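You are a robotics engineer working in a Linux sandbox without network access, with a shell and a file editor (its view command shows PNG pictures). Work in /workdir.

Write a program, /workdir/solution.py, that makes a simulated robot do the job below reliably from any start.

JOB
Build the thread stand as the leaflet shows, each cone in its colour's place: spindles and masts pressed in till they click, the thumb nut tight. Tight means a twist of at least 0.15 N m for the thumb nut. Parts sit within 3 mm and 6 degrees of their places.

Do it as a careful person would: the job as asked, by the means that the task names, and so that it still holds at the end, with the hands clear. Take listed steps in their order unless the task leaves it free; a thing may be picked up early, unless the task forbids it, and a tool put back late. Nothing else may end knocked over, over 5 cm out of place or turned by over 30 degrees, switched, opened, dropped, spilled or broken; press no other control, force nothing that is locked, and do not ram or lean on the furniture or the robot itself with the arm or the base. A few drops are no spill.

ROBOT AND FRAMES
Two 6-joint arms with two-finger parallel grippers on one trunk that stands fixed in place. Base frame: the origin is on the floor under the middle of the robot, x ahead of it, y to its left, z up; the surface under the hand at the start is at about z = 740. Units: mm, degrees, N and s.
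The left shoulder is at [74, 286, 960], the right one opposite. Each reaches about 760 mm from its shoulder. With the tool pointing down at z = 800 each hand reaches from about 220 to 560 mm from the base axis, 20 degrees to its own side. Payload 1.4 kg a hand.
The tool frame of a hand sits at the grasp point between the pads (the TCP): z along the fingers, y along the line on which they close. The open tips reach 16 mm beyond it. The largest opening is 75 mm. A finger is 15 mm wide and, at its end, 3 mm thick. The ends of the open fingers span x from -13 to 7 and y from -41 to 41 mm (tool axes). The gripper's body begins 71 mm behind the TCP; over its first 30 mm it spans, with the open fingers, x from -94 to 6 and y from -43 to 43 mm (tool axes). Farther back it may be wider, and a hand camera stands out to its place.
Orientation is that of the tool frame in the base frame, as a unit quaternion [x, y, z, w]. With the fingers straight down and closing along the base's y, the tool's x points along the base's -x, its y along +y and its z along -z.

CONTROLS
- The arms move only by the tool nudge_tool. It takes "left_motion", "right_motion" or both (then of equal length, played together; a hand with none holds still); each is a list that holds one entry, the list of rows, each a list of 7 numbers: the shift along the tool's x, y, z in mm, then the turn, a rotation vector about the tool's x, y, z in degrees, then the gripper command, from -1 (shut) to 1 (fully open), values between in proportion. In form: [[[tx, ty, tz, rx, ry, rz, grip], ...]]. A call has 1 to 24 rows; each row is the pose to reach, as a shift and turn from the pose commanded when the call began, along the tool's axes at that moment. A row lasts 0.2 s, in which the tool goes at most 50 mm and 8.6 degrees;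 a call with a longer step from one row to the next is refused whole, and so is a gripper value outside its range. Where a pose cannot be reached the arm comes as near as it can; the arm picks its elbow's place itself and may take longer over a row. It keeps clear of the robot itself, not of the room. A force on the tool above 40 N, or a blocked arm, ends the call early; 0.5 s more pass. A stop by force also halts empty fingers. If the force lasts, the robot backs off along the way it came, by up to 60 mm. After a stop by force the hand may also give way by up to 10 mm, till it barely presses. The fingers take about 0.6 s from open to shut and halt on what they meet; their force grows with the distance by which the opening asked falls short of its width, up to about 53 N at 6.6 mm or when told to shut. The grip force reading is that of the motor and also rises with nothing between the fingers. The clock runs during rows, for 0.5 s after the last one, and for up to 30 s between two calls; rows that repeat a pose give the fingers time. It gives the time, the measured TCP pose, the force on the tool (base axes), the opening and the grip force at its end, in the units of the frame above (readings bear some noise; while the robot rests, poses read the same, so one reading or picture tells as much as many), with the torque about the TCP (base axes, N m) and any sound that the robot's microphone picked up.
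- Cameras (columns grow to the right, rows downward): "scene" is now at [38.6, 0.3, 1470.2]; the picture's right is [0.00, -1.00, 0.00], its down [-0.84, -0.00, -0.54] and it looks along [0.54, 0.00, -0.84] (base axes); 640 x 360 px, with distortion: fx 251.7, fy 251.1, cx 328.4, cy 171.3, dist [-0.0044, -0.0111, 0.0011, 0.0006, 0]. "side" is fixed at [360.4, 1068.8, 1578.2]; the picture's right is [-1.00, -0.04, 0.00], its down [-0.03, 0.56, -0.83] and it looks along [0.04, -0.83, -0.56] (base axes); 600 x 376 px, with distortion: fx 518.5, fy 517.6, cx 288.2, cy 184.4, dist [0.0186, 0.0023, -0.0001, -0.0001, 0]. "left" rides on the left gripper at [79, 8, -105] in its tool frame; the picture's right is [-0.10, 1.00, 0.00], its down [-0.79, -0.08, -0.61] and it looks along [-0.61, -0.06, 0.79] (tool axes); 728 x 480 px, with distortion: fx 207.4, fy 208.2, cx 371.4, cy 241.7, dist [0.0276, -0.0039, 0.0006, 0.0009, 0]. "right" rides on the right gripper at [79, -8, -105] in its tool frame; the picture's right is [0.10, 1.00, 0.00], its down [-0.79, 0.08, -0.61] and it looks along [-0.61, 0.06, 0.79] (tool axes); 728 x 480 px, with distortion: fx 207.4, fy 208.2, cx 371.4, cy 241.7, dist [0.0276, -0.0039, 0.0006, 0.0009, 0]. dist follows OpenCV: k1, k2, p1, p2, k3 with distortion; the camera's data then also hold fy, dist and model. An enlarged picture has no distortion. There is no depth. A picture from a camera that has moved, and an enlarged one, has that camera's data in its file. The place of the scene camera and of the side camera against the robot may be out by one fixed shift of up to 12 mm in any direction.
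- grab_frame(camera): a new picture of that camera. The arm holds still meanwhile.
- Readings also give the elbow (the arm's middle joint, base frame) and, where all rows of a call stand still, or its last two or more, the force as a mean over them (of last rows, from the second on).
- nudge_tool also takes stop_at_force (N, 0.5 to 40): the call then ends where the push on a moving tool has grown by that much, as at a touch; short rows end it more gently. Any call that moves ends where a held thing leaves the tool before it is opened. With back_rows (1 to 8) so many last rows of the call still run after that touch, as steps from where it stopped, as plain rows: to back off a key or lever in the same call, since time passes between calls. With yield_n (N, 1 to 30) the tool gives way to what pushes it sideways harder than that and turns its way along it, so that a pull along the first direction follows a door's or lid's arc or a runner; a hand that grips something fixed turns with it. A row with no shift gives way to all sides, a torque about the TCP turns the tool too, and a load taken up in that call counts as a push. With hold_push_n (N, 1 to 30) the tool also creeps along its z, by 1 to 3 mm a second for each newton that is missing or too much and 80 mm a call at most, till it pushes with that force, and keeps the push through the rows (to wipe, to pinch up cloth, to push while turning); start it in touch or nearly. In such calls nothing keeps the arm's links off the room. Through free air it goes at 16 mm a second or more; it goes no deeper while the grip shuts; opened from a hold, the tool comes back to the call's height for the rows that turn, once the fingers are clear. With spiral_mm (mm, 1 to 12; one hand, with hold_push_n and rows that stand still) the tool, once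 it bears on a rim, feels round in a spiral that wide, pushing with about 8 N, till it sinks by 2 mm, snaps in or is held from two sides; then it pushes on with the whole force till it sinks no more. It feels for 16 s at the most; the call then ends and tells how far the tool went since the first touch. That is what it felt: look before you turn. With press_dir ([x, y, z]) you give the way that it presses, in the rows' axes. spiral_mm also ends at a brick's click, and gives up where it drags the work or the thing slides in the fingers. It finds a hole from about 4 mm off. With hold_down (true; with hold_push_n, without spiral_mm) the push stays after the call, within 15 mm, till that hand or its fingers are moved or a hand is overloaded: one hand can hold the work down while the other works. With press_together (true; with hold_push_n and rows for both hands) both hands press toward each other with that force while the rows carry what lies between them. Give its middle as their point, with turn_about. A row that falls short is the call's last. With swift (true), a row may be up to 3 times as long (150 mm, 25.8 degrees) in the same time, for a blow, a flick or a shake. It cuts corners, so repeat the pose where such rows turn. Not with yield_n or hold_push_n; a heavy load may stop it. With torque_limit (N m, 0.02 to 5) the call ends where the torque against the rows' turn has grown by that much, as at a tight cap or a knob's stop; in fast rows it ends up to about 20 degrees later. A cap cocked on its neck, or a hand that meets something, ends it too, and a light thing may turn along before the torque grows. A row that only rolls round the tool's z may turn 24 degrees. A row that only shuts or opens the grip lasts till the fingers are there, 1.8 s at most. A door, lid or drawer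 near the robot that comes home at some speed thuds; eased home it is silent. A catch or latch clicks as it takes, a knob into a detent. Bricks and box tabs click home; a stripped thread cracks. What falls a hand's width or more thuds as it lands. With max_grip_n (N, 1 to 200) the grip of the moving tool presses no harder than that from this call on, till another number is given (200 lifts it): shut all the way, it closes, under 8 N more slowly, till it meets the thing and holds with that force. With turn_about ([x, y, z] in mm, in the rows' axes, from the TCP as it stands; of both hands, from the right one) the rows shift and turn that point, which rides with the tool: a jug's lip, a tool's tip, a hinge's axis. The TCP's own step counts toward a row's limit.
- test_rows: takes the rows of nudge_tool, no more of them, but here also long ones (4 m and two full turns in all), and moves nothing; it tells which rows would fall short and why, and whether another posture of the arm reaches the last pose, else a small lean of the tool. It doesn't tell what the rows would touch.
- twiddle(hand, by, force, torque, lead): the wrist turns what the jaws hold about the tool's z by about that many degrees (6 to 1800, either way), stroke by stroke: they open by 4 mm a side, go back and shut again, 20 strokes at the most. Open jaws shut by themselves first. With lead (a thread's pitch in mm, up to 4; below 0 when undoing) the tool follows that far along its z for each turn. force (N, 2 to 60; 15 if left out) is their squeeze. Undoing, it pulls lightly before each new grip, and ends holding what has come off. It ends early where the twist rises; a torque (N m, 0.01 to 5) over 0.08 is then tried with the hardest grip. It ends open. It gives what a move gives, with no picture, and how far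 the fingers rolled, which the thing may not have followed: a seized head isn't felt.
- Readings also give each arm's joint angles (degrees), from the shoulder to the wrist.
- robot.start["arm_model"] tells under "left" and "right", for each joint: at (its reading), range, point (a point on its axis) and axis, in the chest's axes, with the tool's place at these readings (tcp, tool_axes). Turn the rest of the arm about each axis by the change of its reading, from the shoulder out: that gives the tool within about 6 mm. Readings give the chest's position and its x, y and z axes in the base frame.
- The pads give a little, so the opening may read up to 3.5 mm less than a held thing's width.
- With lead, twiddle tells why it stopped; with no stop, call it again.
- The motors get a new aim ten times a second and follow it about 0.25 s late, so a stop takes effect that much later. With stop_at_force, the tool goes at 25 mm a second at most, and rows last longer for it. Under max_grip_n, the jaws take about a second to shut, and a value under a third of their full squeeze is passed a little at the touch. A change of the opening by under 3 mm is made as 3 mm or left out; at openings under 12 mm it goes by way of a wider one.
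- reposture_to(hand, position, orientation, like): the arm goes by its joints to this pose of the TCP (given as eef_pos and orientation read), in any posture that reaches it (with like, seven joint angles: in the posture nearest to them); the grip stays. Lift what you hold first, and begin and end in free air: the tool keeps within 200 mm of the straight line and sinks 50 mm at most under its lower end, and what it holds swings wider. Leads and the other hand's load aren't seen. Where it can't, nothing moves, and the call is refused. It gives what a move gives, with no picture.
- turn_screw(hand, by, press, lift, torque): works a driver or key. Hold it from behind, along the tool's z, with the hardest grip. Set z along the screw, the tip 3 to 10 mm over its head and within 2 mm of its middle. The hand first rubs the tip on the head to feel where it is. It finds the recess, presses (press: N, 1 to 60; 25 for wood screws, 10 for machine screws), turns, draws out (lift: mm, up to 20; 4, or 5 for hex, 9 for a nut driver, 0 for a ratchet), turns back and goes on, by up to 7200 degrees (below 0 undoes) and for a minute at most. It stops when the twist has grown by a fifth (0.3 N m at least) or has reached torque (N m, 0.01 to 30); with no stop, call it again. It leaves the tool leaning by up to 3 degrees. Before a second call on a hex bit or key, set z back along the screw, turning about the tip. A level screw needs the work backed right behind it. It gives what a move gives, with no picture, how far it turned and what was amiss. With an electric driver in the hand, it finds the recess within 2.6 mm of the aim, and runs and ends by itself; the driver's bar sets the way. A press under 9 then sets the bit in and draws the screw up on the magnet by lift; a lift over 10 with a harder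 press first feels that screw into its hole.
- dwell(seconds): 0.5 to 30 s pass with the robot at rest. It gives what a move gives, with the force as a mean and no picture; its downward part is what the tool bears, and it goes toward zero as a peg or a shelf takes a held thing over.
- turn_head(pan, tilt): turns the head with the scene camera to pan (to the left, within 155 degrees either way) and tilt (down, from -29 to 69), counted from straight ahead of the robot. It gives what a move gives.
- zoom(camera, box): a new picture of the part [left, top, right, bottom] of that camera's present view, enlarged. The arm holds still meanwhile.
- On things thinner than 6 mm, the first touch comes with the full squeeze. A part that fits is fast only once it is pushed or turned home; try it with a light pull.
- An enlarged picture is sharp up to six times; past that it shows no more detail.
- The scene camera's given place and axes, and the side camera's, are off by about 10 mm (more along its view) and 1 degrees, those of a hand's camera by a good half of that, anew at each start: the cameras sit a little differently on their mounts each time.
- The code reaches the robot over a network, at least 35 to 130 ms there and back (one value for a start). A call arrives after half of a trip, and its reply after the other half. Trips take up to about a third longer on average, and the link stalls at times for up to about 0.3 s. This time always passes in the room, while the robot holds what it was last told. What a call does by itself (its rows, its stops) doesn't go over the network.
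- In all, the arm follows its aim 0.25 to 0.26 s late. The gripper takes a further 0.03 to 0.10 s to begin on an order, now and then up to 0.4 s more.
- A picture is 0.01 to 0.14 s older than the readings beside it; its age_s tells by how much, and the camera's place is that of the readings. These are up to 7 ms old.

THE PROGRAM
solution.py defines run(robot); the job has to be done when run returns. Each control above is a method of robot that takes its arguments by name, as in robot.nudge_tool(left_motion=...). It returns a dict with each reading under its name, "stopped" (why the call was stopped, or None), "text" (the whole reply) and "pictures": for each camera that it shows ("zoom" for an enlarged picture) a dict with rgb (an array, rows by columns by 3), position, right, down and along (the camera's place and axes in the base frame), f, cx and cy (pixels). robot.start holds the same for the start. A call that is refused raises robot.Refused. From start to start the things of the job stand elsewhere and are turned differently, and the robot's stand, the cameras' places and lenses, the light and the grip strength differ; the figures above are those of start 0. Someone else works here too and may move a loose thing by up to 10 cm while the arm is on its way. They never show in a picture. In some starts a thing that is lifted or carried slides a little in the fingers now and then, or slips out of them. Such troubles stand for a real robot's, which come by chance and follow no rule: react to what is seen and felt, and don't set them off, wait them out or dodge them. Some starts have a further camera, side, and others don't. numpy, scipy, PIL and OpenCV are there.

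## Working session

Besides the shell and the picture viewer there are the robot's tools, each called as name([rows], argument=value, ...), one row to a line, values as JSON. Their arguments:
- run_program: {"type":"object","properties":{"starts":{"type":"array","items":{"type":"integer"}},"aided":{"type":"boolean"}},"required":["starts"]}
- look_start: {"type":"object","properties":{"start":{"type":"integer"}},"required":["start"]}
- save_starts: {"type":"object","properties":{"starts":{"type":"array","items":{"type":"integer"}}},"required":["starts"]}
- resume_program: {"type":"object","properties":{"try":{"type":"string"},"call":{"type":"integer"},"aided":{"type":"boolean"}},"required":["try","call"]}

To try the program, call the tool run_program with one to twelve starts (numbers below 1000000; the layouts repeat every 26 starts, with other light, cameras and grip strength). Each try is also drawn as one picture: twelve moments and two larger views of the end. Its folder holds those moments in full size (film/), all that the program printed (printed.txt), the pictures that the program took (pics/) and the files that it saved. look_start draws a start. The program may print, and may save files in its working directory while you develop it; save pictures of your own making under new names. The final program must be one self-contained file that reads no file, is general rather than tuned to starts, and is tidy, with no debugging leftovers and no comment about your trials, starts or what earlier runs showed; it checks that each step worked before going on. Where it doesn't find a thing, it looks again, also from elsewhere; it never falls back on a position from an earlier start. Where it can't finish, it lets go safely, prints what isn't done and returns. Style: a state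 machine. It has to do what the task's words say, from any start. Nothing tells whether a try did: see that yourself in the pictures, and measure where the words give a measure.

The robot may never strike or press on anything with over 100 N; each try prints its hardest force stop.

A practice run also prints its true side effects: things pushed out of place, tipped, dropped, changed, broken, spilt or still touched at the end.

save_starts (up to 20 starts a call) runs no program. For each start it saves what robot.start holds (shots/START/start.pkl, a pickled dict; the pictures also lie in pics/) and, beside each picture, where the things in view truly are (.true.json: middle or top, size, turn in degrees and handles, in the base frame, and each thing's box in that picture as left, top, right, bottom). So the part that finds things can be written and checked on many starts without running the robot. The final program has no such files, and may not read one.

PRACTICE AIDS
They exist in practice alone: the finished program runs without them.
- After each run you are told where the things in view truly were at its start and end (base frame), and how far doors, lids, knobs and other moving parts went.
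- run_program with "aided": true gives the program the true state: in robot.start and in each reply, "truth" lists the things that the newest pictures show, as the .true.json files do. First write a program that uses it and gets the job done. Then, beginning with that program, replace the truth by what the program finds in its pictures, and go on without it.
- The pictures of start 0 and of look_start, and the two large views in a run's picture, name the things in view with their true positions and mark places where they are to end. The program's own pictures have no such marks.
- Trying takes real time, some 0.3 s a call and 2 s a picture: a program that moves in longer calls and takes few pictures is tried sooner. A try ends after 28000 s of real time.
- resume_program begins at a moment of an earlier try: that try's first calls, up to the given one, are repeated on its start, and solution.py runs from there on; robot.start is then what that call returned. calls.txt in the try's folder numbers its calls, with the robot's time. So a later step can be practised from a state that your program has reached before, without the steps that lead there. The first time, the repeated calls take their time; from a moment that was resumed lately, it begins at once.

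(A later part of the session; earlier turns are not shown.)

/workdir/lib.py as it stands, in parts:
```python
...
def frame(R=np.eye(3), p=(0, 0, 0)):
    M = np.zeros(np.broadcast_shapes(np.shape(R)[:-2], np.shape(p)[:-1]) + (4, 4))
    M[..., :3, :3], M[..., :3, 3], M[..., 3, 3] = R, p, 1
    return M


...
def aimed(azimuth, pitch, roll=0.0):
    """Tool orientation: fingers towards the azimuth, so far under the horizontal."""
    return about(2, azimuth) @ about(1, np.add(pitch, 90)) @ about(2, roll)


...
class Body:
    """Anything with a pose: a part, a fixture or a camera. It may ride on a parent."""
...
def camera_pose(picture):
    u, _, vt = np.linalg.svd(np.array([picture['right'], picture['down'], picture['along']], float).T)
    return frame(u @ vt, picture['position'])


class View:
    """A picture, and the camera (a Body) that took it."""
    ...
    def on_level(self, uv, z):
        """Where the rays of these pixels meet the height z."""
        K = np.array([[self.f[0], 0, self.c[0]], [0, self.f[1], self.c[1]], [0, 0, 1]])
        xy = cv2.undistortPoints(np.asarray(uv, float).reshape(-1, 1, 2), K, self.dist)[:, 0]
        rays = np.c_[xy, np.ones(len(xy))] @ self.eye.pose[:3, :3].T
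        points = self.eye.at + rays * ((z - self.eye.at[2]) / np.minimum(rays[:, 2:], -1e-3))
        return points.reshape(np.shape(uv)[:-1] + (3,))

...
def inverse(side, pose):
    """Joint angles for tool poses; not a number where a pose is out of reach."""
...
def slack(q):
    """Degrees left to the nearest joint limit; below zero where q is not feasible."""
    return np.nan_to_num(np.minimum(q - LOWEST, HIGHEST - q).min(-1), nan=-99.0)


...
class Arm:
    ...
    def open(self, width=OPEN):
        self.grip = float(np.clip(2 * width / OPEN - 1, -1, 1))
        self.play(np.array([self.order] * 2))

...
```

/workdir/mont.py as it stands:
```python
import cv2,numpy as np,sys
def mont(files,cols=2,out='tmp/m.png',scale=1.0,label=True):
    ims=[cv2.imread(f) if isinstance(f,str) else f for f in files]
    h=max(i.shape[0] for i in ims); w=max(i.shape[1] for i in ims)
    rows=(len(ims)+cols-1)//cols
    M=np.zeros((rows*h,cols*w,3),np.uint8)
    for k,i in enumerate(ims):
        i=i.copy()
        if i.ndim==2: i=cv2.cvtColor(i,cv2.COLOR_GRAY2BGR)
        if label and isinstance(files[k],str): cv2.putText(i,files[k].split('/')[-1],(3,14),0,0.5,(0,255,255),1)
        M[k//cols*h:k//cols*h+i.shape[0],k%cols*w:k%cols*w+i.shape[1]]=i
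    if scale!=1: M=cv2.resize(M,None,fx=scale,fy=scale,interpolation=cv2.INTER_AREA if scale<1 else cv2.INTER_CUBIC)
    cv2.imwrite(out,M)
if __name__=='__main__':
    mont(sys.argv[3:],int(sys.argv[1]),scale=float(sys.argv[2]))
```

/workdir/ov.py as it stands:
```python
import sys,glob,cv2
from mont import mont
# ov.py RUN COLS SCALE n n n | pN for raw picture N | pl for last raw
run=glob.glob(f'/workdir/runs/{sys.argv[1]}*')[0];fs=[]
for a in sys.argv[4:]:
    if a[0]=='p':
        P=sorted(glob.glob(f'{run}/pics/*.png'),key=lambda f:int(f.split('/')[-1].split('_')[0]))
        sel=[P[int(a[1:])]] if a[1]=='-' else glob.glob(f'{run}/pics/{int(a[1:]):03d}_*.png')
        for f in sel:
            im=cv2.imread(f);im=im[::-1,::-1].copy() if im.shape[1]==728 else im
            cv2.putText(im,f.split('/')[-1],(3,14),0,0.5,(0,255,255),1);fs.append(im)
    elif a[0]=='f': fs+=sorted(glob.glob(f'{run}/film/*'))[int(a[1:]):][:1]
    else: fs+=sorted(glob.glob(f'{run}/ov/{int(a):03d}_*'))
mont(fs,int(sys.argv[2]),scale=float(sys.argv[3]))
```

resume_program(try="013_start0", call=120, aided=true)

```text
start 0: the program crashed; ended at 902 s after 313 calls; force stops 0; side effects: cone collar is still touched; picture: runs/016_start0/film.png
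truly, at the start (base frame, mm): cone dish middle [357.0, 343.0, 750.0], turned -169.0 degrees; cone holder middle [326.0, 29.0, 771.0], turned 15.0 degrees; navy thread cone middle [702.0, 185.0, 792.0], turned 54.0 degrees; cone dish middle [568.0, 101.0, 754.0], turned -35.0 degrees; cone holder middle [720.0, 309.0, 762.0], turned 75.0 degrees; pink thread cone middle [473.0, 371.0, 792.0], turned 176.0 degrees; cone dish middle [356.0, 257.0, 754.0], turned 5.0 degrees; cone holder middle [523.0, 180.0, 771.0], turned 39.0 degrees; yellow thread cone middle [518.0, 258.0, 801.0], turned -105.0 degrees; thread guide middle [538.0, -512.0, 757.0], turned -72.0 degrees; spacer collar middle [380.0, -465.0, 761.0], turned -90.0 degrees; spindle middle [380.0, -290.0, 802.0], turned -90.0 degrees; spindle middle [380.0, -345.0, 802.0], turned -90.0 degrees; spindle middle [380.0, -400.0, 802.0], turned -90.0 degrees; black mast middle [455.0, -300.0, 818.0], turned -90.0 degrees; silver mast middle [455.0, -375.0, 826.0], turned -90.0 degrees
truly, at the end (base frame, mm): cone dish middle [501.0, -185.0, 774.0], turned 125.0 degrees; cone holder middle [500.0, -16.0, 795.0], turned 21.0 degrees; navy thread cone middle [499.0, -15.0, 825.0], turned 35.0 degrees; cone dish middle [501.0, -16.0, 774.0], turned -54.0 degrees; cone holder middle [500.0, -186.0, 795.0], turned 33.0 degrees; pink thread cone middle [501.0, -101.0, 825.0], turned 153.0 degrees; cone dish middle [501.0, -100.0, 774.0], turned -45.0 degrees; cone holder middle [501.0, -101.0, 795.0], turned -10.0 degrees; yellow thread cone middle [500.0, -187.0, 825.0], turned -146.0 degrees; thread guide middle [535.0, -99.0, 1000.0], turned -91.0 degrees; spacer collar middle [568.0, -101.0, 1037.0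], turned -47.0 degrees; spindle middle [501.0, -15.0, 805.0], turned -59.0 degrees; spindle middle [501.0, -100.0, 805.0], turned -47.0 degrees; spindle middle [501.0, -185.0, 805.0], turned -69.0 degrees; black mast middle [568.0, -100.0, 838.0], turned -90.0 degrees; silver mast middle [568.0, -100.0, 956.0], turned -91.0 degrees
.0 0.0 0.0 0.3]
[397] fit112 collar sup 0.76/133 collar[0.9 0.1 -0.2 0.2 -0.2 0.3]
[402] aligned [-0.08 -0.86 -7.44 -0.22  0.2  -0.06] [ 0.73  0.23 23.28 -0.08 -0.11 40.01]
[403] glided [ 1.29  0.41 21.84 -0.05 -0.51 39.99]
[404] push 0.9 18.8 0.0 [ 0.35  0.83 21.6  -0.   -0.21 40.01] [1.3 0.7 3.3]
[405] push 1.5 21.6 2.0 [ 0.18  0.11 21.25  0.11  0.33 40.08] [-3.  -0.8 -0.1]
[406] push 1.5 21.3 3.5 [-0.44  0.86 11.22  0.27  1.79 40.38] [-2.  -1.8 -1.5]
[407] push 0.9 3.0 0.0 [-1.27  1.25  4.69  0.25  0.16 40.24] [0.8 0.3 0.9]
[408] push 0.9 3.0 0.0 [-1.2   1.16  4.7   0.25  0.15 40.23] [1.4 0.1 2.3]
[409] push 1.5 4.7 2.0 [-0.2   0.77  4.33  0.12  0.54 40.44] [4.5 2.9 5.5]
[410] push 1.5 4.3 3.5 [-0.12  0.79  3.56  0.3   0.75 40.27] [-3.8 -1.3  1.2]
[411] push 1.5 3.6 5.0 [ 0.05  0.64  3.58  0.53  0.93 40.71] [-2.5 -0.4  2.3]
[418] fit113 locate sup 0.68/403 lens[0.0 0.1 -0.4 0.0 0.1 0.0] lens[-0.0 -0.1 0.1 -0.0 -0.0 -0.0] base[-0.5 0.5 -0.0 0.0 -0.0 0.1]
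[418] fit114 collar sup 0.77/128 collar[-0.1 -0.1 0.0 0.0 0.1 0.1]
[423] aligned [ -0.91  -0.14 -10.39  -0.1    0.3   -0.21] [ 0.19  0.1  22.83  0.29  0.17 40.03]
[424] glided [ 1.03  1.29 22.04  0.04 -0.61 40.13]
[425] push 0.9 19.0 0.0 [ 0.52  0.23 21.36  0.04 -0.25 40.05] [2.3 0.7 1.6]
[426] push 1.5 21.4 2.0 [-0.69 -0.55 11.77  0.1   1.49 40.25] [-1.2 -1.  -1.2]
[427] push 0.9 3.0 0.0 [-0.35  0.6   4.51  0.17 -0.24 39.84] [1.7 0.1 1.4]
[428] push 0.9 3.0 0.0 [ 0.04  0.24  4.1   0.08 -0.06 39.94] [-0.1 -1.2  1.5]
[429] push 1.5 4.1 2.0 [ 0.17 -0.14  3.74 -0.2   0.15 40.02] [-2.8 -0.8  0.3]
[430] push 1.5 3.7 3.5 [ 0.26  0.04  3.83  0.18  0.49 40.47] [-3.6 -1.5  0.2]
[431] push 1.5 3.8 5.0 [ 1.09 -0.56  4.05  0.36  0.79 40.2 ] [4.  2.1 6.1]
[433] END pics 49 real 1334 cpu 30
Traceback (most recent call last):
  File "solution.py", line 8, in run
    tstep(w,k);dev_save(w,f'a{k+1}')
    ~~~~~^^^^^
  File "/workdir/exp.py", line 41, in tstep
    try: return step(w,k)
                ~~~~^^^^^
  File "/workdir/exp.py", line 19, in step
    take(w,p,*c[0]);r=c[1][1];insert(w,seat,r)
                              ~~~~~~^^^^^^^^^^
  File "/workdir/lib.py", line 1622, in insert
    raise Setback(f'the {way.part.name} does not go into its place')
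lib.Setback: the collar does not go into its place
```

```bash
cd /workdir && cut -c1-170 runs/016_start0/printed.txt | grep -v "locate sup" | head -230
```

```text
[120] STEP 5 dish ['l p46 az55 d0 $1.9', 'l p37 az-20 d0 $1.6']
[122] fit40 dish sup 0.18/302 dish[0.3 2.2 -0.1 -3.6 -2.0 0.5]
[122] LOST the dish is not where it was seen
[124] MOVED dish [357.   342.04 744.58] [374. 417. 740.]
[124] STEP 5 dish ['l p38 az40 d0 $1.7', 'l p37 az-20 d0 $1.6']
[126] fit42 dish sup 0.73/319 dish[-0.6 1.0 -0.1 0.3 -0.1 0.5]
[126] take dish l p38 az40 d0 $1.7 shift [-0.7   0.95 -0.17  0.34 -0.1  -0.46]
[128] gap 57.1 miss [ 0.64  0.01 -0.16 -0.08 -0.   -0.26]
[133] fit44 dish sup 0.78/147 dish[0.5 -0.5 -0.2 0.3 0.4 0.0]
[134] aligned [ 0.13 -1.9  -6.37 -0.24 -0.78  0.07] [  0.73  -0.33  87.95  -0.12  -0.38 -58.87]
[136] glided [  1.99   1.13   2.02   0.13  -0.26 -58.73]
[137] push 0.9 1.5 0.0 [ -0.56  -1.19   1.42   0.11  -0.19 -58.97] [ 1.8 -3.3  1. ]
[138] push 1.5 1.4 2.0 [  0.79  -0.4    2.23   0.33  -0.03 -59.21] [ 6.1 -6.4  0.3]
[139] push 1.5 2.2 3.5 [  1.4    1.82  -0.82   0.27   0.57 -59.23] [-4.3  5.2  1.1]
[143] fit46 dish sup 0.74/344 dish[0.1 0.9 -0.2 -0.3 -0.0 -0.1]
[143] SEATED dish True [-0.58  1.53 -0.17 -0.26 -0.04 -0.36] time 294.8
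[143] CHECKPOINT a6 time 294.8 real 62
[143] STEP 6 holder ['l p45 az-45 d0 $0.9', 'l p45 az-45 d0 $1.1']
[145] fit48 holder sup 0.77/395 holder[0.8 1.6 1.7 1.1 0.5 -9.4]
[145] take holder l p45 az-45 d0 $0.9 shift [ 0.63  1.13  0.07 -0.05 -0.06  0.13]
[148] gap 27.8 miss [-0.18 -0.77  1.72  0.05 -0.04 -0.17]
[153] fit50 holder sup 0.72/698 holder[1.0 -0.2 0.3 0.4 -0.8 6.3]
[158] aligned [-0.18  0.89 -5.65 -1.74  0.94  0.22] [ 0.59 -0.86 86.44 -0.3  -0.12 17.83]
[159] glided [ 1.   -0.28 82.55 -0.16 -0.4  18.03]
[160] push 0.9 79.6 0.0 [-1.51  1.02 75.3   0.28  0.32 17.95] [ 0.1  0.2 -0.5]
[161] push 0.9 68.0 0.0 [-1.31  0.59 65.2   0.31  0.37 17.93] [ 0.5 -0.7 -0.1]
[162] push 0.9 47.8 0.0 [-1.24  0.84 45.21  0.33  0.41 17.94] [-0.3 -0.2  0.5]
[163] push 0.9 23.2 0.0 [-1.3   0.68 20.69  0.38  0.43 17.93] [ 0.4 -0.3  0. ]
[164] push 0.9 3.0 0.0 [-1.62  0.37  1.25  0.25  0.29 17.86] [ 0.6 -0.9  1.1]
[165] push 0.9 0.7 0.0 [-1.11  0.58 -0.15  0.2   0.25 17.89] [-0.1 -0.8  1.3]
[169] fit52 holder sup 0.80/448 holder[-0.6 -0.1 1.5 0.4 1.2 2.6]
[169] SEATED holder True [-1.33  2.03  1.51 -0.12 -0.26  0.67] time 339.9
[169] CHECKPOINT a7 time 339.9 real 122
[169] STEP 7 holder ['l p45 az0 d0 $0.8', 'l p45 az-34 d0 $1.2']
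[171] fit54 holder sup 0.84/350 holder[-0.4 1.4 0.4 0.1 -0.3 5.7]
[171] take holder l p45 az0 d0 $0.8 shift [2.45 1.68 0.37 0.23 0.09 0.12]
[174] gap 28.9 miss [ 1.16 -0.49  0.28 -0.14 -0.22 -0.39]
[180] fit56 holder sup 0.75/618 holder[-1.9 0.8 -0.6 -0.2 0.2 8.1]
[183] aligned [ 1.69  0.38 -6.49 -0.03 -0.2   0.28] [ -0.66  -0.06  85.26  -0.13   0.19 -38.19]
[184] glided [  0.79   0.52  80.5    0.12  -0.34 -37.75]
[185] push 0.9 77.5 0.0 [  0.23   1.19  76.77   0.06  -0.03 -37.82] [ 0.4 -0.1  1.5]
[186] push 0.9 73.0 0.0 [ -0.38   0.62  69.83   0.18   0.16 -37.89] [-0.2 -0.2  0.2]
[187] push 0.9 59.2 0.0 [ -1.08  -0.3   55.83   0.14   0.04 -37.98] [ 2.7 -1.2 -0.4]
[188] push 0.9 33.8 0.0 [  0.04   1.37  30.76   0.17   0.18 -37.82] [ 0.9 -0.3  0.3]
[189] push 0.9 8.8 0.0 [ -0.19   1.15   5.8    0.16   0.14 -37.85] [0.  0.4 0.5]
[190] push 0.9 3.0 0.0 [ -0.35   1.31   1.01   0.17   0.13 -37.85] [-1.   1.6  0. ]
[191] push 0.9 0.5 0.0 [ -0.02   0.6    0.21   0.11   0.13 -37.89] [-1.2  0.5  1.1]
[195] fit58 holder sup 0.80/404 holder[-0.0 0.3 2.1 -1.3 -0.8 2.1]
[195] SEATED holder True [ 0.89  1.03  1.05 -0.69 -0.97 -0.95] time 386.8
[195] CHECKPOINT a8 time 386.8 real 186
[195] STEP 8 holder ['l p38 az0 d0 $0.9', 'l p37 az-33 d0 $1.5']
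[197] fit60 holder sup 0.81/396 holder[0.4 2.3 -0.4 0.0 0.2 -4.6]
[197] take holder l p38 az0 d0 $0.9 shift [ 0.49  2.27 -0.38  0.03  0.16  0.38]
[199] gap 27.8 miss [ 0.34  0.09 -0.57  0.09 -0.22 -0.18]
[206] fit62 holder sup 0.74/697 holder[2.7 -2.2 -1.0 0.0 0.4 7.9]
[207] aligned [-3.63  1.72 -4.78 -0.03 -0.66  0.53] [  0.93  -0.19  85.32  -0.29  -0.18 -51.1 ]
[208] glided [  0.26   0.1   82.78  -0.2   -0.16 -50.69]
[209] push 0.9 79.8 0.0 [  0.32   1.05  78.05   0.24   0.38 -50.91] [-0.1 -0.6  0.9]
[210] push 0.9 73.3 0.0 [  0.52   1.25  71.4    0.27  -0.07 -50.99] [ 1.  -0.8  0.9]
[211] push 0.9 60.0 0.0 [  0.13   0.84  58.35   0.17  -0.05 -50.87] [ 0.4 -0.1  0.6]
[212] push 0.9 36.3 0.0 [  0.79   0.86  35.59   0.07  -0.3  -50.8 ] [ 0.5  0.4 -0.8]
[213] push 0.9 13.6 0.0 [  0.09   1.39  11.41   0.31   0.53 -50.62] [1.4 0.1 0.4]
[214] push 0.9 3.0 0.0 [  0.32   1.18   1.59   0.22   0.04 -50.84] [-0.2  1.   1.1]
[215] push 0.9 1.1 0.0 [  0.37   1.04  -0.1    0.29   0.11 -50.82] [-0.1 -0.1  1.2]
[219] fit64 holder sup 0.80/435 holder[-1.5 1.5 1.3 -1.5 -0.9 0.0]
[219] SEATED holder True [-1.2   1.23  1.39 -0.36 -0.58 -1.52] time 436.4
[219] CHECKPOINT a9 time 436.4 real 266
[219] STEP 9 navy cone ['l p33 az-10 d0 $0.8', 'l p32 az-30 d0 $0.7']
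[221] fit66 cone sup 0.76/191 cone[1.6 0.8 -1.0 -0.3 -0.9 0.1]
[221] take navy cone l p33 az-10 d0 $0.8 shift [ 0.47  1.12 -1.02 -0.28 -0.94  0.06]
[224] gap 41.9 miss [ 0.65  0.2   0.12  0.1  -0.4   0.05]
[227] fit68 cone sup 0.77/192 cone[0.9 0.4 0.3 1.3 0.8 0.2]
[229] aligned [ 0.79 -1.43  0.5  -2.04 -1.72 -0.02] [ -1.1    0.29  84.21   0.2    0.37 -20.15]
[231] glided [ -0.08   0.22   5.76   0.08   0.23 -20.02]
[232] push 0.9 3.0 0.0 [ -1.63   0.99   0.43   0.21   0.33 -19.98] [-0.6 -0.1 -0.8]
[236] fit70 cone sup 0.88/181 cone[-2.8 1.9 0.4 -0.4 -0.3 -0.0]
[236] SEATED navy cone True [-3.81  2.27  0.44 -0.41 -0.29  0.05] time 467.1
[236] CHECKPOINT a10 time 467.1 real 303
[236] STEP 10 pink cone ['l p40 az10 d0 $0.8', 'l p40 az-10 d0 $1.0']
[238] fit72 cone sup 0.76/200 cone[0.1 1.3 0.4 0.3 -1.1 -0.1]
[238] take pink cone l p40 az10 d0 $0.8 shift [-1.29  1.02  0.32  0.24 -1.15 -0.15]
[240] gap 42.0 miss [ 2.21  0.45  1.58  0.31 -0.33 -0.27]
[244] fit74 cone sup 0.77/196 cone[-0.4 -1.3 -0.2 -0.1 3.3 0.1]
[246] aligned [ 1.2  -1.21 -0.2  -0.5  -4.06  0.72] [  0.01   0.01  84.66  -0.1    0.02 -18.88]
[247] fit76 cone sup 0.72/197 cone[0.4 -0.2 -0.0 -0.3 -0.6 -0.0]
[247] aligned [ 0.54 -0.88  1.05  0.46  0.58 -0.58] [  0.22   0.33  84.51  -0.36  -0.65 -18.42]
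[249] glided [ -1.3   -0.04   7.17   0.12   0.23 -19.25]
[250] push 0.9 4.2 0.0 [ -2.23   2.28   0.92   0.35   0.47 -19.04] [-1.1  0.1 -0.4]
[251] push 0.9 0.4 0.0 [ -1.48   1.32   0.79   0.2    0.37 -19.07] [-0.9  0.5  1.1]
[252] push 1.5 0.8 2.0 [  0.17   2.34   0.74   0.54   0.41 -18.77] [-1.6  1.5  0.9]
[253] push 1.5 0.7 3.5 [  0.34   2.67   0.93   0.88   0.56 -19.17] [-0.2 -1.8  1.3]
[254] push 1.5 0.9 5.0 [  1.16   3.35   1.3    1.09   0.4  -19.03] [-1.1 -0.2  1. ]
[258] fit78 cone sup 0.73/196 cone[-0.5 -0.1 -0.1 -0.1 0.4 0.2]
[259] aligned [ 0.09 -0.43 -8.58  0.15 -0.16  0.86] [ -0.32   0.25  85.52   0.1    0.16 -18.23]
[261] glided [ -0.06   0.95   6.     0.2    0.09 -17.96]
[262] push 0.9 3.0 0.0 [ -2.19   1.41   0.9    0.35   0.41 -18.21] [-0.6  0.4  0.5]
[263] push 0.9 0.4 0.0 [ -1.41   0.84   0.64   0.07   0.23 -17.94] [-0.8  1.3  1.2]
[267] fit80 cone sup 0.74/200 cone[-1.1 0.7 1.2 -0.4 -1.2 0.1]
[267] SEATED pink cone True [-0.54 -0.54  1.2  -0.42 -1.21 -0.28] time 533.6
[267] CHECKPOINT a11 time 533.6 real 447
[267] STEP 11 yellow cone ['r p25 az50 d0 $1.2', 'r p25 az9 d0 $1.1']
[271] fit82 cone sup 0.67/183 cone[1.1 1.5 -0.1 -0.0 -0.1 -0.1]
[271] take yellow cone r p25 az50 d0 $1.2 shift [ 0.98  1.53 -0.14  0.   -0.07 -0.13]
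[273] gap 41.6 miss [ 1.73 -0.61 -1.34 -0.02 -0.32  0.01]
[277] fit84 cone sup 0.73/191 cone[-1.5 -0.8 0.1 -0.8 1.4 0.1]
[279] aligned [ 3.15 -0.96 -1.13  1.28 -2.87 -0.78] [ -1.19   0.2   85.15  -0.     0.2  -39.99]
[281] glided [ -1.32   0.6    5.01   0.02   0.22 -39.85]
[282] push 0.9 3.0 0.0 [ -2.85   0.76  -0.03  -0.18   0.52 -39.71] [-0.6 -0.1  0.8]
[286] fit86 cone sup 0.83/180 cone[-3.4 0.6 0.0 0.0 -0.7 -0.0]
[286] SEATED yellow cone True [-3.94 -0.61  0.03  0.06 -0.72 -0.98] time 573.6
[286] CHECKPOINT a12 time 573.6 real 494
[286] STEP 12 black mast ['r p42 az0 d0 $0.8', 'r p42 az-0 d0 $0.8']
[288] fit88 black mast sup 0.94/152 black mast[0.2 0.3 -0.5 0.3 1.1 -0.2]
[288] take black mast r p42 az0 d0 $0.8 shift [ 2.4  -0.24 -0.52  0.28  1.07 -0.18]
[291] gap 17.6 miss [ 0.33 -0.35  1.19  0.03 -0.   -0.02]
[296] fit90 black mast sup 0.84/313 black mast[1.5 1.1 -0.4 0.4 -1.0 -0.4]
[299] aligned [ 5.65  3.01  0.21  0.3  -0.44  0.33] [-0.48 -0.11 25.62 -0.11  0.17 -0.1 ]
[301] fit92 black mast sup 0.78/322 black mast[-0.1 0.0 0.1 0.0 -0.0 0.2]
[301] aligned [ 0.34 -0.4  -0.61  0.16 -0.11 -0.14] [-0.55  0.07 25.61 -0.16  0.11  0.14]
[302] glided [ 0.86 -0.64 21.37  0.15 -0.18  0.06]
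[303] push 0.9 18.4 0.0 [-0.32  0.45 17.81  0.07 -0.02  0.11] [ 0.2 -0.7 -1.3]
[304] push 0.9 14.3 0.0 [-0.62  0.2  12.03  0.03  0.06  0.1 ] [-2.1 -0.6 -0.8]
[305] push 0.9 6.0 0.0 [-0.66 -0.03  4.32 -0.04  0.07  0.05] [-0.5 -0.2 -0.9]
[306] push 0.9 3.8 0.0 [-0.54 -0.35  3.44  0.06  0.02  0.08] [0.2 0.2 0.6]
[310] TEXT nudge_tool heard: snap
[310] pressed 23 ['heard: snap'] [-1.3 -1.  18.8] [-7.96 -0.22 -8.72 -0.2   1.49  0.97]
[315] fit94 black mast sup 0.90/108 black mast[0.3 1.0 -0.7 -0.3 1.5 -0.8]
[315] SEATED black mast True [-1.35  2.51 -0.67 -0.29  1.46  0.53] time 623.6
[315] CHECKPOINT a13 time 623.6 real 620
[315] STEP 13 silver mast ['r p42 az0 d0 $0.8', 'r p42 az-1 d0 $0.8']
[317] fit96 silver mast sup 0.87/134 silver mast[0.1 0.1 -0.6 -0.0 0.4 0.9]
[317] take silver mast r p42 az0 d0 $0.8 shift [ 0.54  0.06 -0.56 -0.01  0.42  0.87]
[319] gap 15.4 miss [ 1.51 -0.31  1.76  0.18 -0.41  0.02]
[322] fit98 silver mast sup 0.84/106 silver mast[2.4 1.4 -0.4 1.1 0.1 0.3]
[324] aligned [-0.11  4.72 -1.19 -0.78 -0.92  0.14] [ 0.06  0.52 24.4   0.12  0.25 -0.02]
[325] glided [ 2.15  0.78 23.86  0.24 -0.52  0.  ]
[326] push 0.9 20.9 0.0 [ 0.56  0.18 23.3  -0.   -0.23  0.01] [ 0.9 -0.3  0.4]
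[327] push 1.5 23.3 2.0 [ 1.32 -1.61 23.17 -0.49  0.13 -0.22] [-1.9 -0.7  0.8]
[328] push 1.5 23.2 3.5 [ 1.07  0.82 16.05 -0.17  0.93  0.19] [-2.5 -0.8 -1.5]
[329] push 0.9 8.2 0.0 [0.35 1.91 6.15 0.23 0.21 0.16] [-0.8 -0.1 -0.6]
[330] push 0.9 5.7 0.0 [0.55 1.52 4.95 0.27 0.13 0.24] [ 1.7  1.4 -1.2]
[331] push 1.5 5.0 2.0 [ 1.41  1.15  2.36 -0.04  0.25 -0.07] [-0.4  0.4 -0.1]
[334] TEXT nudge_tool heard: snap
[334] pressed 18 ['heard: snap'] [ 0.   0.8 16.1] [-3.07  3.03 -4.05 -0.01  1.34  0.65]
[339] fit100 silver mast sup 0.80/157 silver mast[-0.6 3.1 0.9 -0.1 -0.5 -0.4]
[339] SEATED silver mast True [-0.85  3.24  0.86 -0.09 -0.46 -0.45] time 678.2
[339] CHECKPOINT a14 time 678.2 real 800
[339] STEP 14 guide ['r p45 az18 d0 $1.0', 'r p45 az-1 d0 $1.6']
[341] fit102 guide sup 0.83/476 guide[-1.2 -1.1 -0.4 -0.4 0.5 -0.4]
[341] take guide r p45 az18 d0 $1.0 shift [-1.11 -0.94 -0.33 -0.38  0.46 -0.43]
[346] gap 23.3 miss [ 1.   -0.45 -0.07 -0.2  -0.35  0.12]
[351] fit104 guide sup 0.79/788 guide[0.6 0.1 0.5 0.0 -0.5 -0.7]
[352] aligned [ 3.03 -0.27 -5.13 -0.1  -0.12  1.18] [-0.13 -0.21 39.47 -0.27 -0.01 -0.05]
[353] glided [ 0.25 -0.33 35.21 -0.15  0.14 -0.05]
[354] push 0.9 32.2 0.0 [-1.81 -0.67 26.   -0.2   1.05  0.05] [1.9 1.6 0.4]
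[355] push 0.9 16.8 0.0 [-0.32 -0.74 15.71 -0.2   0.09  0.1 ] [1.4 1.2 0.6]
[356] push 0.9 3.0 0.0 [-1.27  0.2  14.02  0.5  -0.68  0.01] [0.3 0.6 3.3]
[357] push 1.5 14.0 2.0 [-2.26  0.16  4.26 -0.19  1.95 -0.09] [-2.1 -0.5 -1. ]
[358] push 0.9 3.0 0.0 [-2.06  0.59  1.47  0.01  1.04  0.1 ] [-0.4 -0.2  1.4]
[359] push 0.9 1.0 0.0 [-2.35  0.9   1.63  0.17  0.73  0.04] [0.9 1.3 1. ]
[360] push 1.5 1.6 2.0 [-1.57  0.45  0.92 -0.26  0.6   0.11] [-3.7 -0.7  1.2]
[361] push 1.5 0.9 3.5 [-1.63  0.2   0.96 -0.18  1.14 -0.01] [-7.2 -2.1 -0.7]
[362] push 1.5 1.0 5.0 [-1.13  0.67  0.95 -0.12  1.07 -0.05] [-4.8 -2.   1. ]
[366] fit106 guide sup 0.81/524 guide[-2.9 2.3 2.5 -0.1 -4.3 -1.8]
[366] SEATED guide True [-1.56  2.5   2.49 -0.04 -4.33 -1.97] time 740.8
[366] CHECKPOINT a15 time 740.8 real 947
[366] STEP 15 collar ['r p45 az-20 d0 $1.1', 'r p45 az21 d0 $1.6']
[368] fit108 collar sup 0.81/116 collar[1.9 -0.7 -0.7 -0.2 -1.2 0.3]
[368] take collar r p45 az-20 d0 $1.1 shift [ 1.62 -0.63 -0.86 -0.25 -1.2   0.27]
[370] gap 19.6 miss [ 0.45 -0.23 -0.44  0.08 -0.18 -0.13]
[376] fit110 collar sup 0.72/136 collar[-0.9 0.1 1.0 0.4 -0.2 -0.1]
[381] aligned [ 3.59 -0.48 -7.16 -0.38  0.26  0.42] [-0.68  0.05 22.94  0.03  0.21 39.97]
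[382] glided [ 0.51 -0.21 22.2  -0.21 -0.31 40.27]
[383] push 0.9 19.2 0.0 [-0.79  0.56 19.68  0.35  0.08 40.1 ] [0.7 0.6 0.4]
[384] push 0.9 16.7 0.0 [-1.43  0.17 14.33  0.16  0.5  40.1 ] [5.  1.6 1.7]
[385] push 0.9 6.5 0.0 [-0.76 -0.02  5.13  0.2   0.4  40.11] [-1.4  0.1 -0.3]
[386] push 0.9 3.0 0.0 [-0.3   0.59  4.66  0.16  0.03 40.12] [2.1 0.6 2.1]
[387] push 1.5 4.7 2.0 [ 0.05 -0.28  4.55  0.08  0.51 40.32] [3.4 1.5 3.6]
[388] push 1.5 4.5 3.5 [-0.06  1.02  3.43  0.17  0.8  40.48] [-4.1 -1.7  0.6]
[389] push 1.5 3.4 5.0 [ 0.02  0.87  3.93  0.43  0.88 40.63] [-5.  -1.6  1.1]
[397] fit112 collar sup 0.76/133 collar[0.9 0.1 -0.2 0.2 -0.2 0.3]
[402] aligned [-0.08 -0.86 -7.44 -0.22  0.2  -0.06] [ 0.73  0.23 23.28 -0.08 -0.11 40.01]
[403] glided [ 1.29  0.41 21.84 -0.05 -0.51 39.99]
[404] push 0.9 18.8 0.0 [ 0.35  0.83 21.6  -0.   -0.21 40.01] [1.3 0.7 3.3]
[405] push 1.5 21.6 2.0 [ 0.18  0.11 21.25  0.11  0.33 40.08] [-3.  -0.8 -0.1]
[406] push 1.5 21.3 3.5 [-0.44  0.86 11.22  0.27  1.79 40.38] [-2.  -1.8 -1.5]
[407] push 0.9 3.0 0.0 [-1.27  1.25  4.69  0.25  0.16 40.24] [0.8 0.3 0.9]
[408] push 0.9 3.0 0.0 [-1.2   1.16  4.7   0.25  0.15 40.23] [1.4 0.1 2.3]
[409] push 1.5 4.7 2.0 [-0.2   0.77  4.33  0.12  0.54 40.44] [4.5 2.9 5.5]
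[410] push 1.5 4.3 3.5 [-0.12  0.79  3.56  0.3   0.75 40.27] [-3.8 -1.3  1.2]
[411] push 1.5 3.6 5.0 [ 0.05  0.64  3.58  0.53  0.93 40.71] [-2.5 -0.4  2.3]
[418] fit114 collar sup 0.77/128 collar[-0.1 -0.1 0.0 0.0 0.1 0.1]
[423] aligned [ -0.91  -0.14 -10.39  -0.1    0.3   -0.21] [ 0.19  0.1  22.83  0.29  0.17 40.03]
[424] glided [ 1.03  1.29 22.04  0.04 -0.61 40.13]
[425] push 0.9 19.0 0.0 [ 0.52  0.23 21.36  0.04 -0.25 40.05] [2.3 0.7 1.6]
[426] push 1.5 21.4 2.0 [-0.69 -0.55 11.77  0.1   1.49 40.25] [-1.2 -1.  -1.2]
[427] push 0.9 3.0 0.0 [-0.35  0.6   4.51  0.17 -0.24 39.84] [1.7 0.1 1.4]
[428] push 0.9 3.0 0.0 [ 0.04  0.24  4.1   0.08 -0.06 39.94] [-0.1 -1.2  1.5]
[429] push 1.5 4.1 2.0 [ 0.17 -0.14  3.74 -0.2   0.15 40.02] [-2.8 -0.8  0.3]
[430] push 1.5 3.7 3.5 [ 0.26  0.04  3.83  0.18  0.49 40.47] [-3.6 -1.5  0.2]
[431] push 1.5 3.8 5.0 [ 1.09 -0.56  4.05  0.36  0.79 40.2 ] [4.  2.1 6.1]
[433] END pics 49 real 1334 cpu 30
Traceback (most recent call last):
  File "solution.py", line 8, in run
    tstep(w,k);dev_save(w,f'a{k+1}')
    ~~~~~^^^^^
  File "/workdir/exp.py", line 41, in tstep
    try: return step(w,k)
                ~~~~^^^^^
  File "/workdir/exp.py", line 19, in step
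    take(w,p,*c[0]);r=c[1][1];insert(w,seat,r)
                              ~~~~~~^^^^^^^^^^
  File "/workdir/lib.py", line 1622, in insert
    raise Setback(f'the {way.part.name} does not go into its place')
lib.Setback: the collar does not go into its place
```

```bash
cd /workdir && python3 ov.py 016 2 1 106 109 113 && cp tmp/m.png tmp/m2.png && python3 ov.py 016 2 1 70 86 90 98 104
```

```text
(no output)
```

View /workdir/tmp/m2.png

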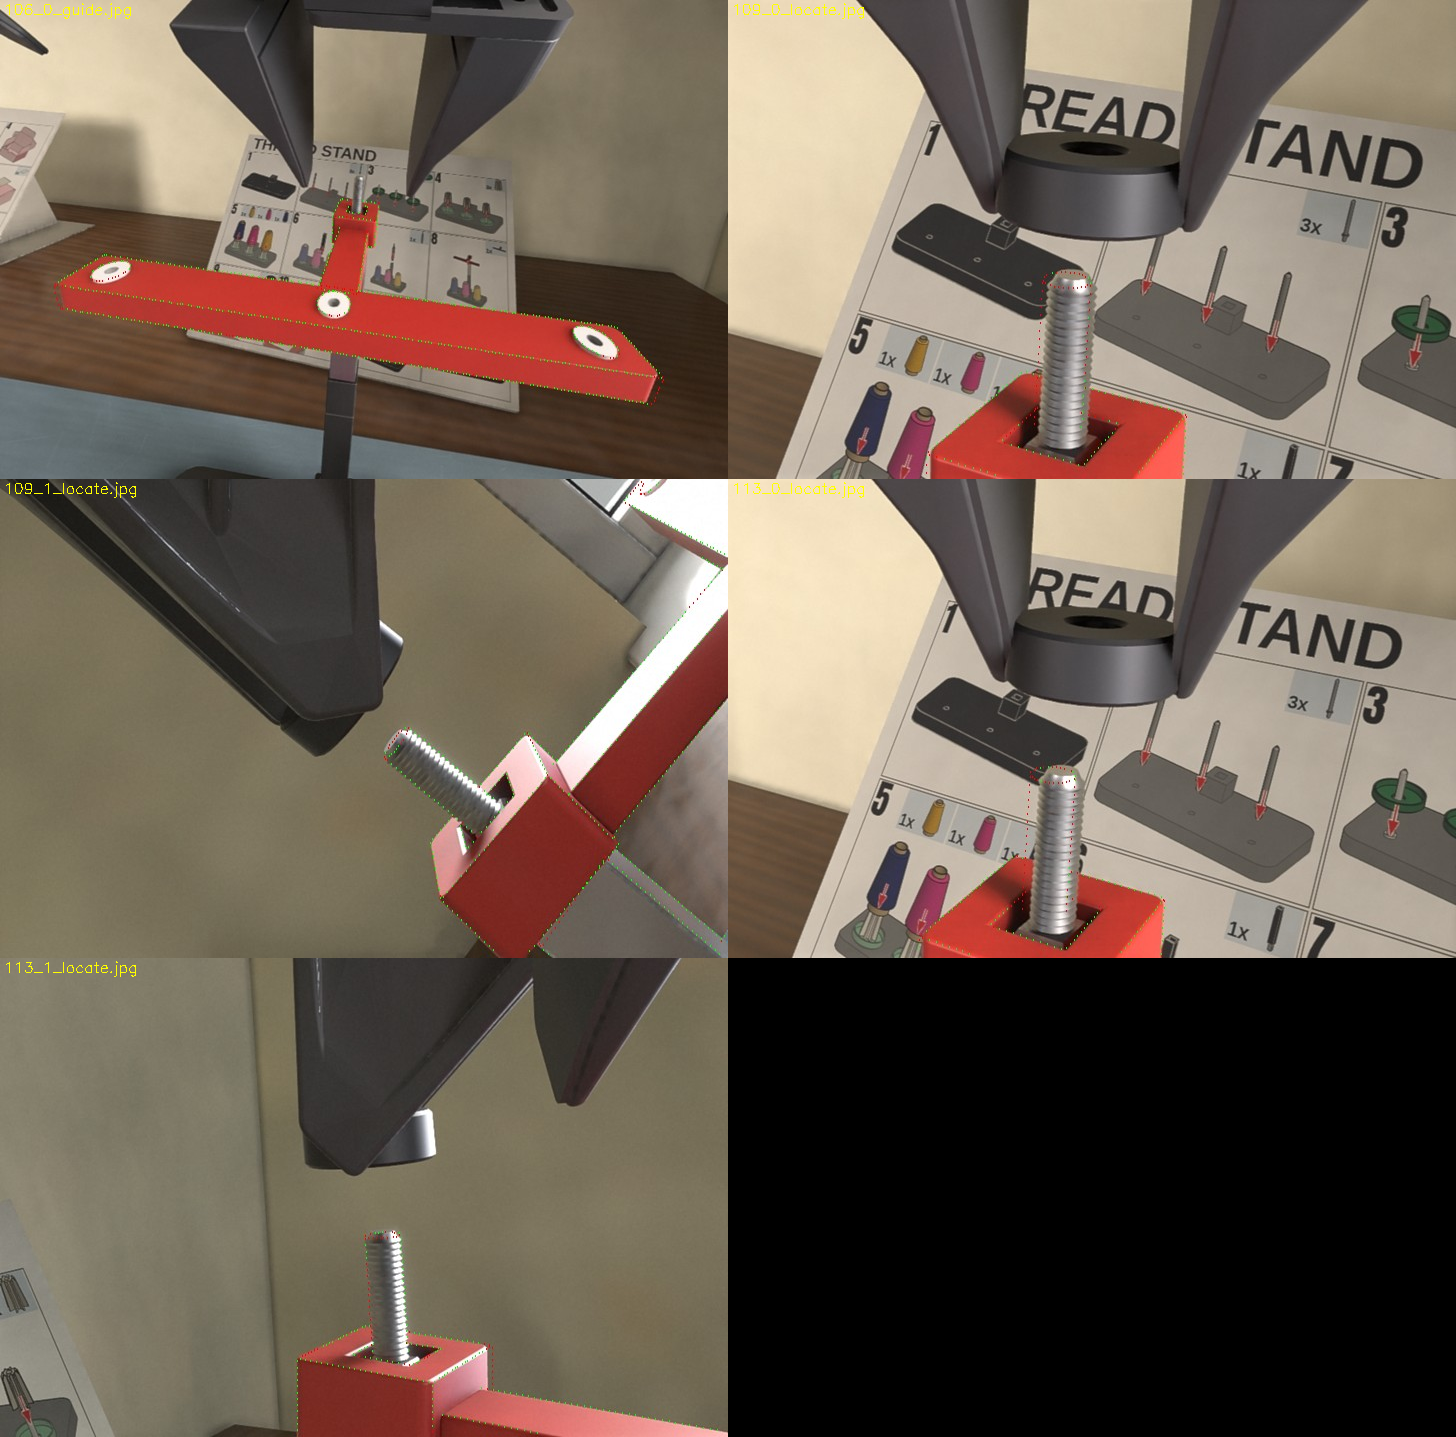

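View /workdir/tmp/m.png

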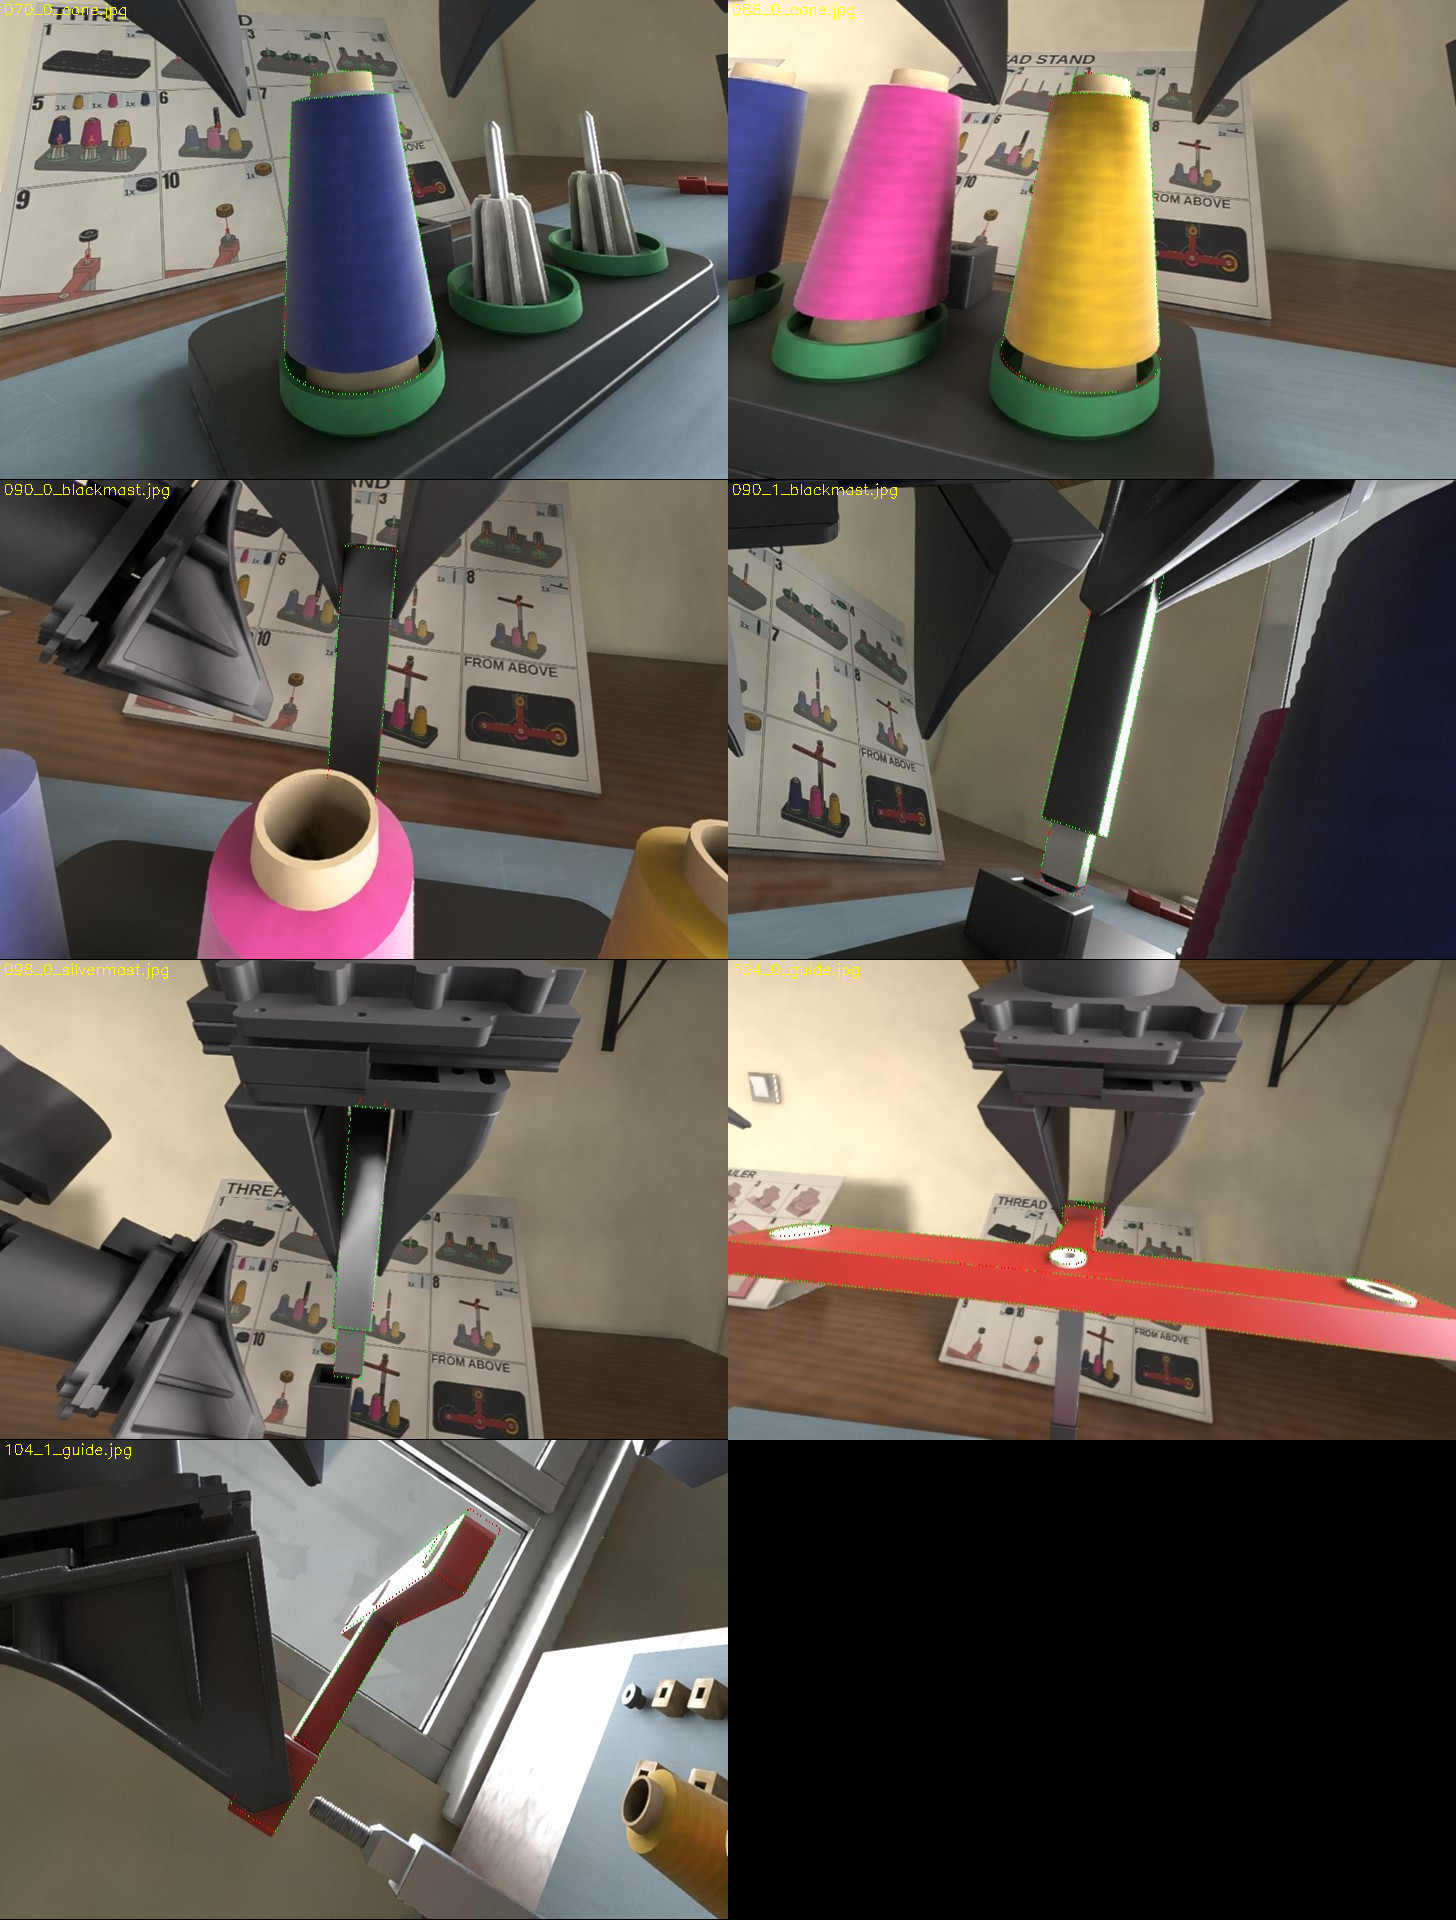

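```bash
cd /workdir && python3 - <<'EOF'
from lib import *
import pickle
w,_,_=pickle.load(open('tmp/ck_a15.pkl','rb'))
pic=pickle.load(open('shots/0/start.pkl','rb'))['pictures']['scene']
v=View(pic,Body('lens',camera_pose(pic)))
print(v.on_level(np.array([[394.,199],[425,198],[444,198],[461,198]]),760))
for bx,by in ((500,-100),(500,-50),(500,0),(500,50),(550,-100),(550,-50),(550,0),(550,50),(510,-100),(510,0),(510,50)):
  for side in (-1,1):
    out=[]
    for pitch in (15,25,35,45,55,65,75):
        az=np.arange(-180,180,3.)
        R=aimed(az,pitch);ok=True
        for z in (0,14):
            T=frame(R,np.array([bx+67,by,749+269+10+z])-R@np.array([1,0,9.]))
            ok=ok&(slack(inverse(side,T))>4)
        out.append(f'p{pitch}:{az[ok].min():.0f}..{az[ok].max():.0f}({ok.sum()*3})' if ok.any() else f'p{pitch}:-')
    print(bx,by,side,*out)
EOF
grep -n "^36[0-9] " runs/016_start0/calls.txt
```

```text
[[ 392.59 -205.39  760.  ]
 [ 396.47 -303.28  760.  ]
 [ 396.71 -363.09  760.  ]
 [ 396.91 -416.72  760.  ]]
500 -100 -1 p15:-45..87(135) p25:-39..81(123) p35:-30..75(108) p45:-18..60(81) p55:- p65:- p75:-
500 -100 1 p15:-87..9(99) p25:-72..-6(69) p35:- p45:- p55:- p65:- p75:-
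500 -50 -1 p15:-36..90(129) p25:-30..84(117) p35:-21..72(96) p45:-3..54(60) p55:- p65:- p75:-
500 -50 1 p15:-90..21(114) p25:-78..9(90) p35:-60..-9(54) p45:- p55:- p65:- p75:-
500 0 -1 p15:-30..90(123) p25:-21..81(105) p35:-9..69(81) p45:- p55:- p65:- p75:-
500 0 1 p15:-90..30(123) p25:-81..21(105) p35:-69..9(81) p45:- p55:- p65:- p75:-
500 50 -1 p15:-21..90(114) p25:-9..78(90) p35:9..60(54) p45:- p55:- p65:- p75:-
500 50 1 p15:-90..36(129) p25:-84..30(117) p35:-72..21(96) p45:-54..3(60) p55:- p65:- p75:-
550 -100 -1 p15:-39..78(120) p25:-30..69(102) p35:-18..57(78) p45:- p55:- p65:- p75:-
550 -100 1 p15:-69..-3(69) p25:-39..-30(12) p35:- p45:- p55:- p65:- p75:-
550 -50 -1 p15:-30..81(114) p25:-21..69(93) p35:-6..54(63) p45:- p55:- p65:- p75:-
550 -50 1 p15:-75..12(90) p25:-60..-3(60) p35:- p45:- p55:- p65:- p75:-
550 0 -1 p15:-21..78(102) p25:-9..66(78) p35:15..42(30) p45:- p55:- p65:- p75:-
550 0 1 p15:-78..21(102) p25:-66..9(78) p35:-42..-15(30) p45:- p55:- p65:- p75:-
550 50 -1 p15:-12..75(90) p25:3..60(60) p35:- p45:- p55:- p65:- p75:-
550 50 1 p15:-81..30(114) p25:-69..21(93) p35:-54..6(63) p45:- p55:- p65:- p75:-
510 -100 -1 p15:-42..84(129) p25:-36..81(120) p35:-30..72(105) p45:-12..54(69) p55:- p65:- p75:-
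510 -100 1 p15:-84..6(93) p25:-69..-9(63) p35:- p45:- p55:- p65:- p75:-
510 0 -1 p15:-27..87(117) p25:-18..78(99) p35:-6..66(75) p45:- p55:- p65:- p75:-
510 0 1 p15:-87..27(117) p25:-78..18(99) p35:-66..6(75) p45:- p55:- p65:- p75:-
510 50 -1 p15:-18..87(108) p25:-6..75(84) p35:12..54(45) p45:- p55:- p65:- p75:-
510 50 1 p15:-87..36(126) p25:-81..30(114) p35:-69..18(90) p45:-48..-3(48) p55:- p65:- p75:-
360:360 724.8 s nudge_tool
361:361 730.2 s nudge_tool
362:362 735.5 s nudge_tool
363:363 737.1 s nudge_tool
364:364 739.1 s nudge_tool
365:365 740.8 s nudge_tool
366:366 740.9 s zoom
367:367 745.8 s nudge_tool
368:368 745.8 s zoom
369:369 748.1 s nudge_tool
```

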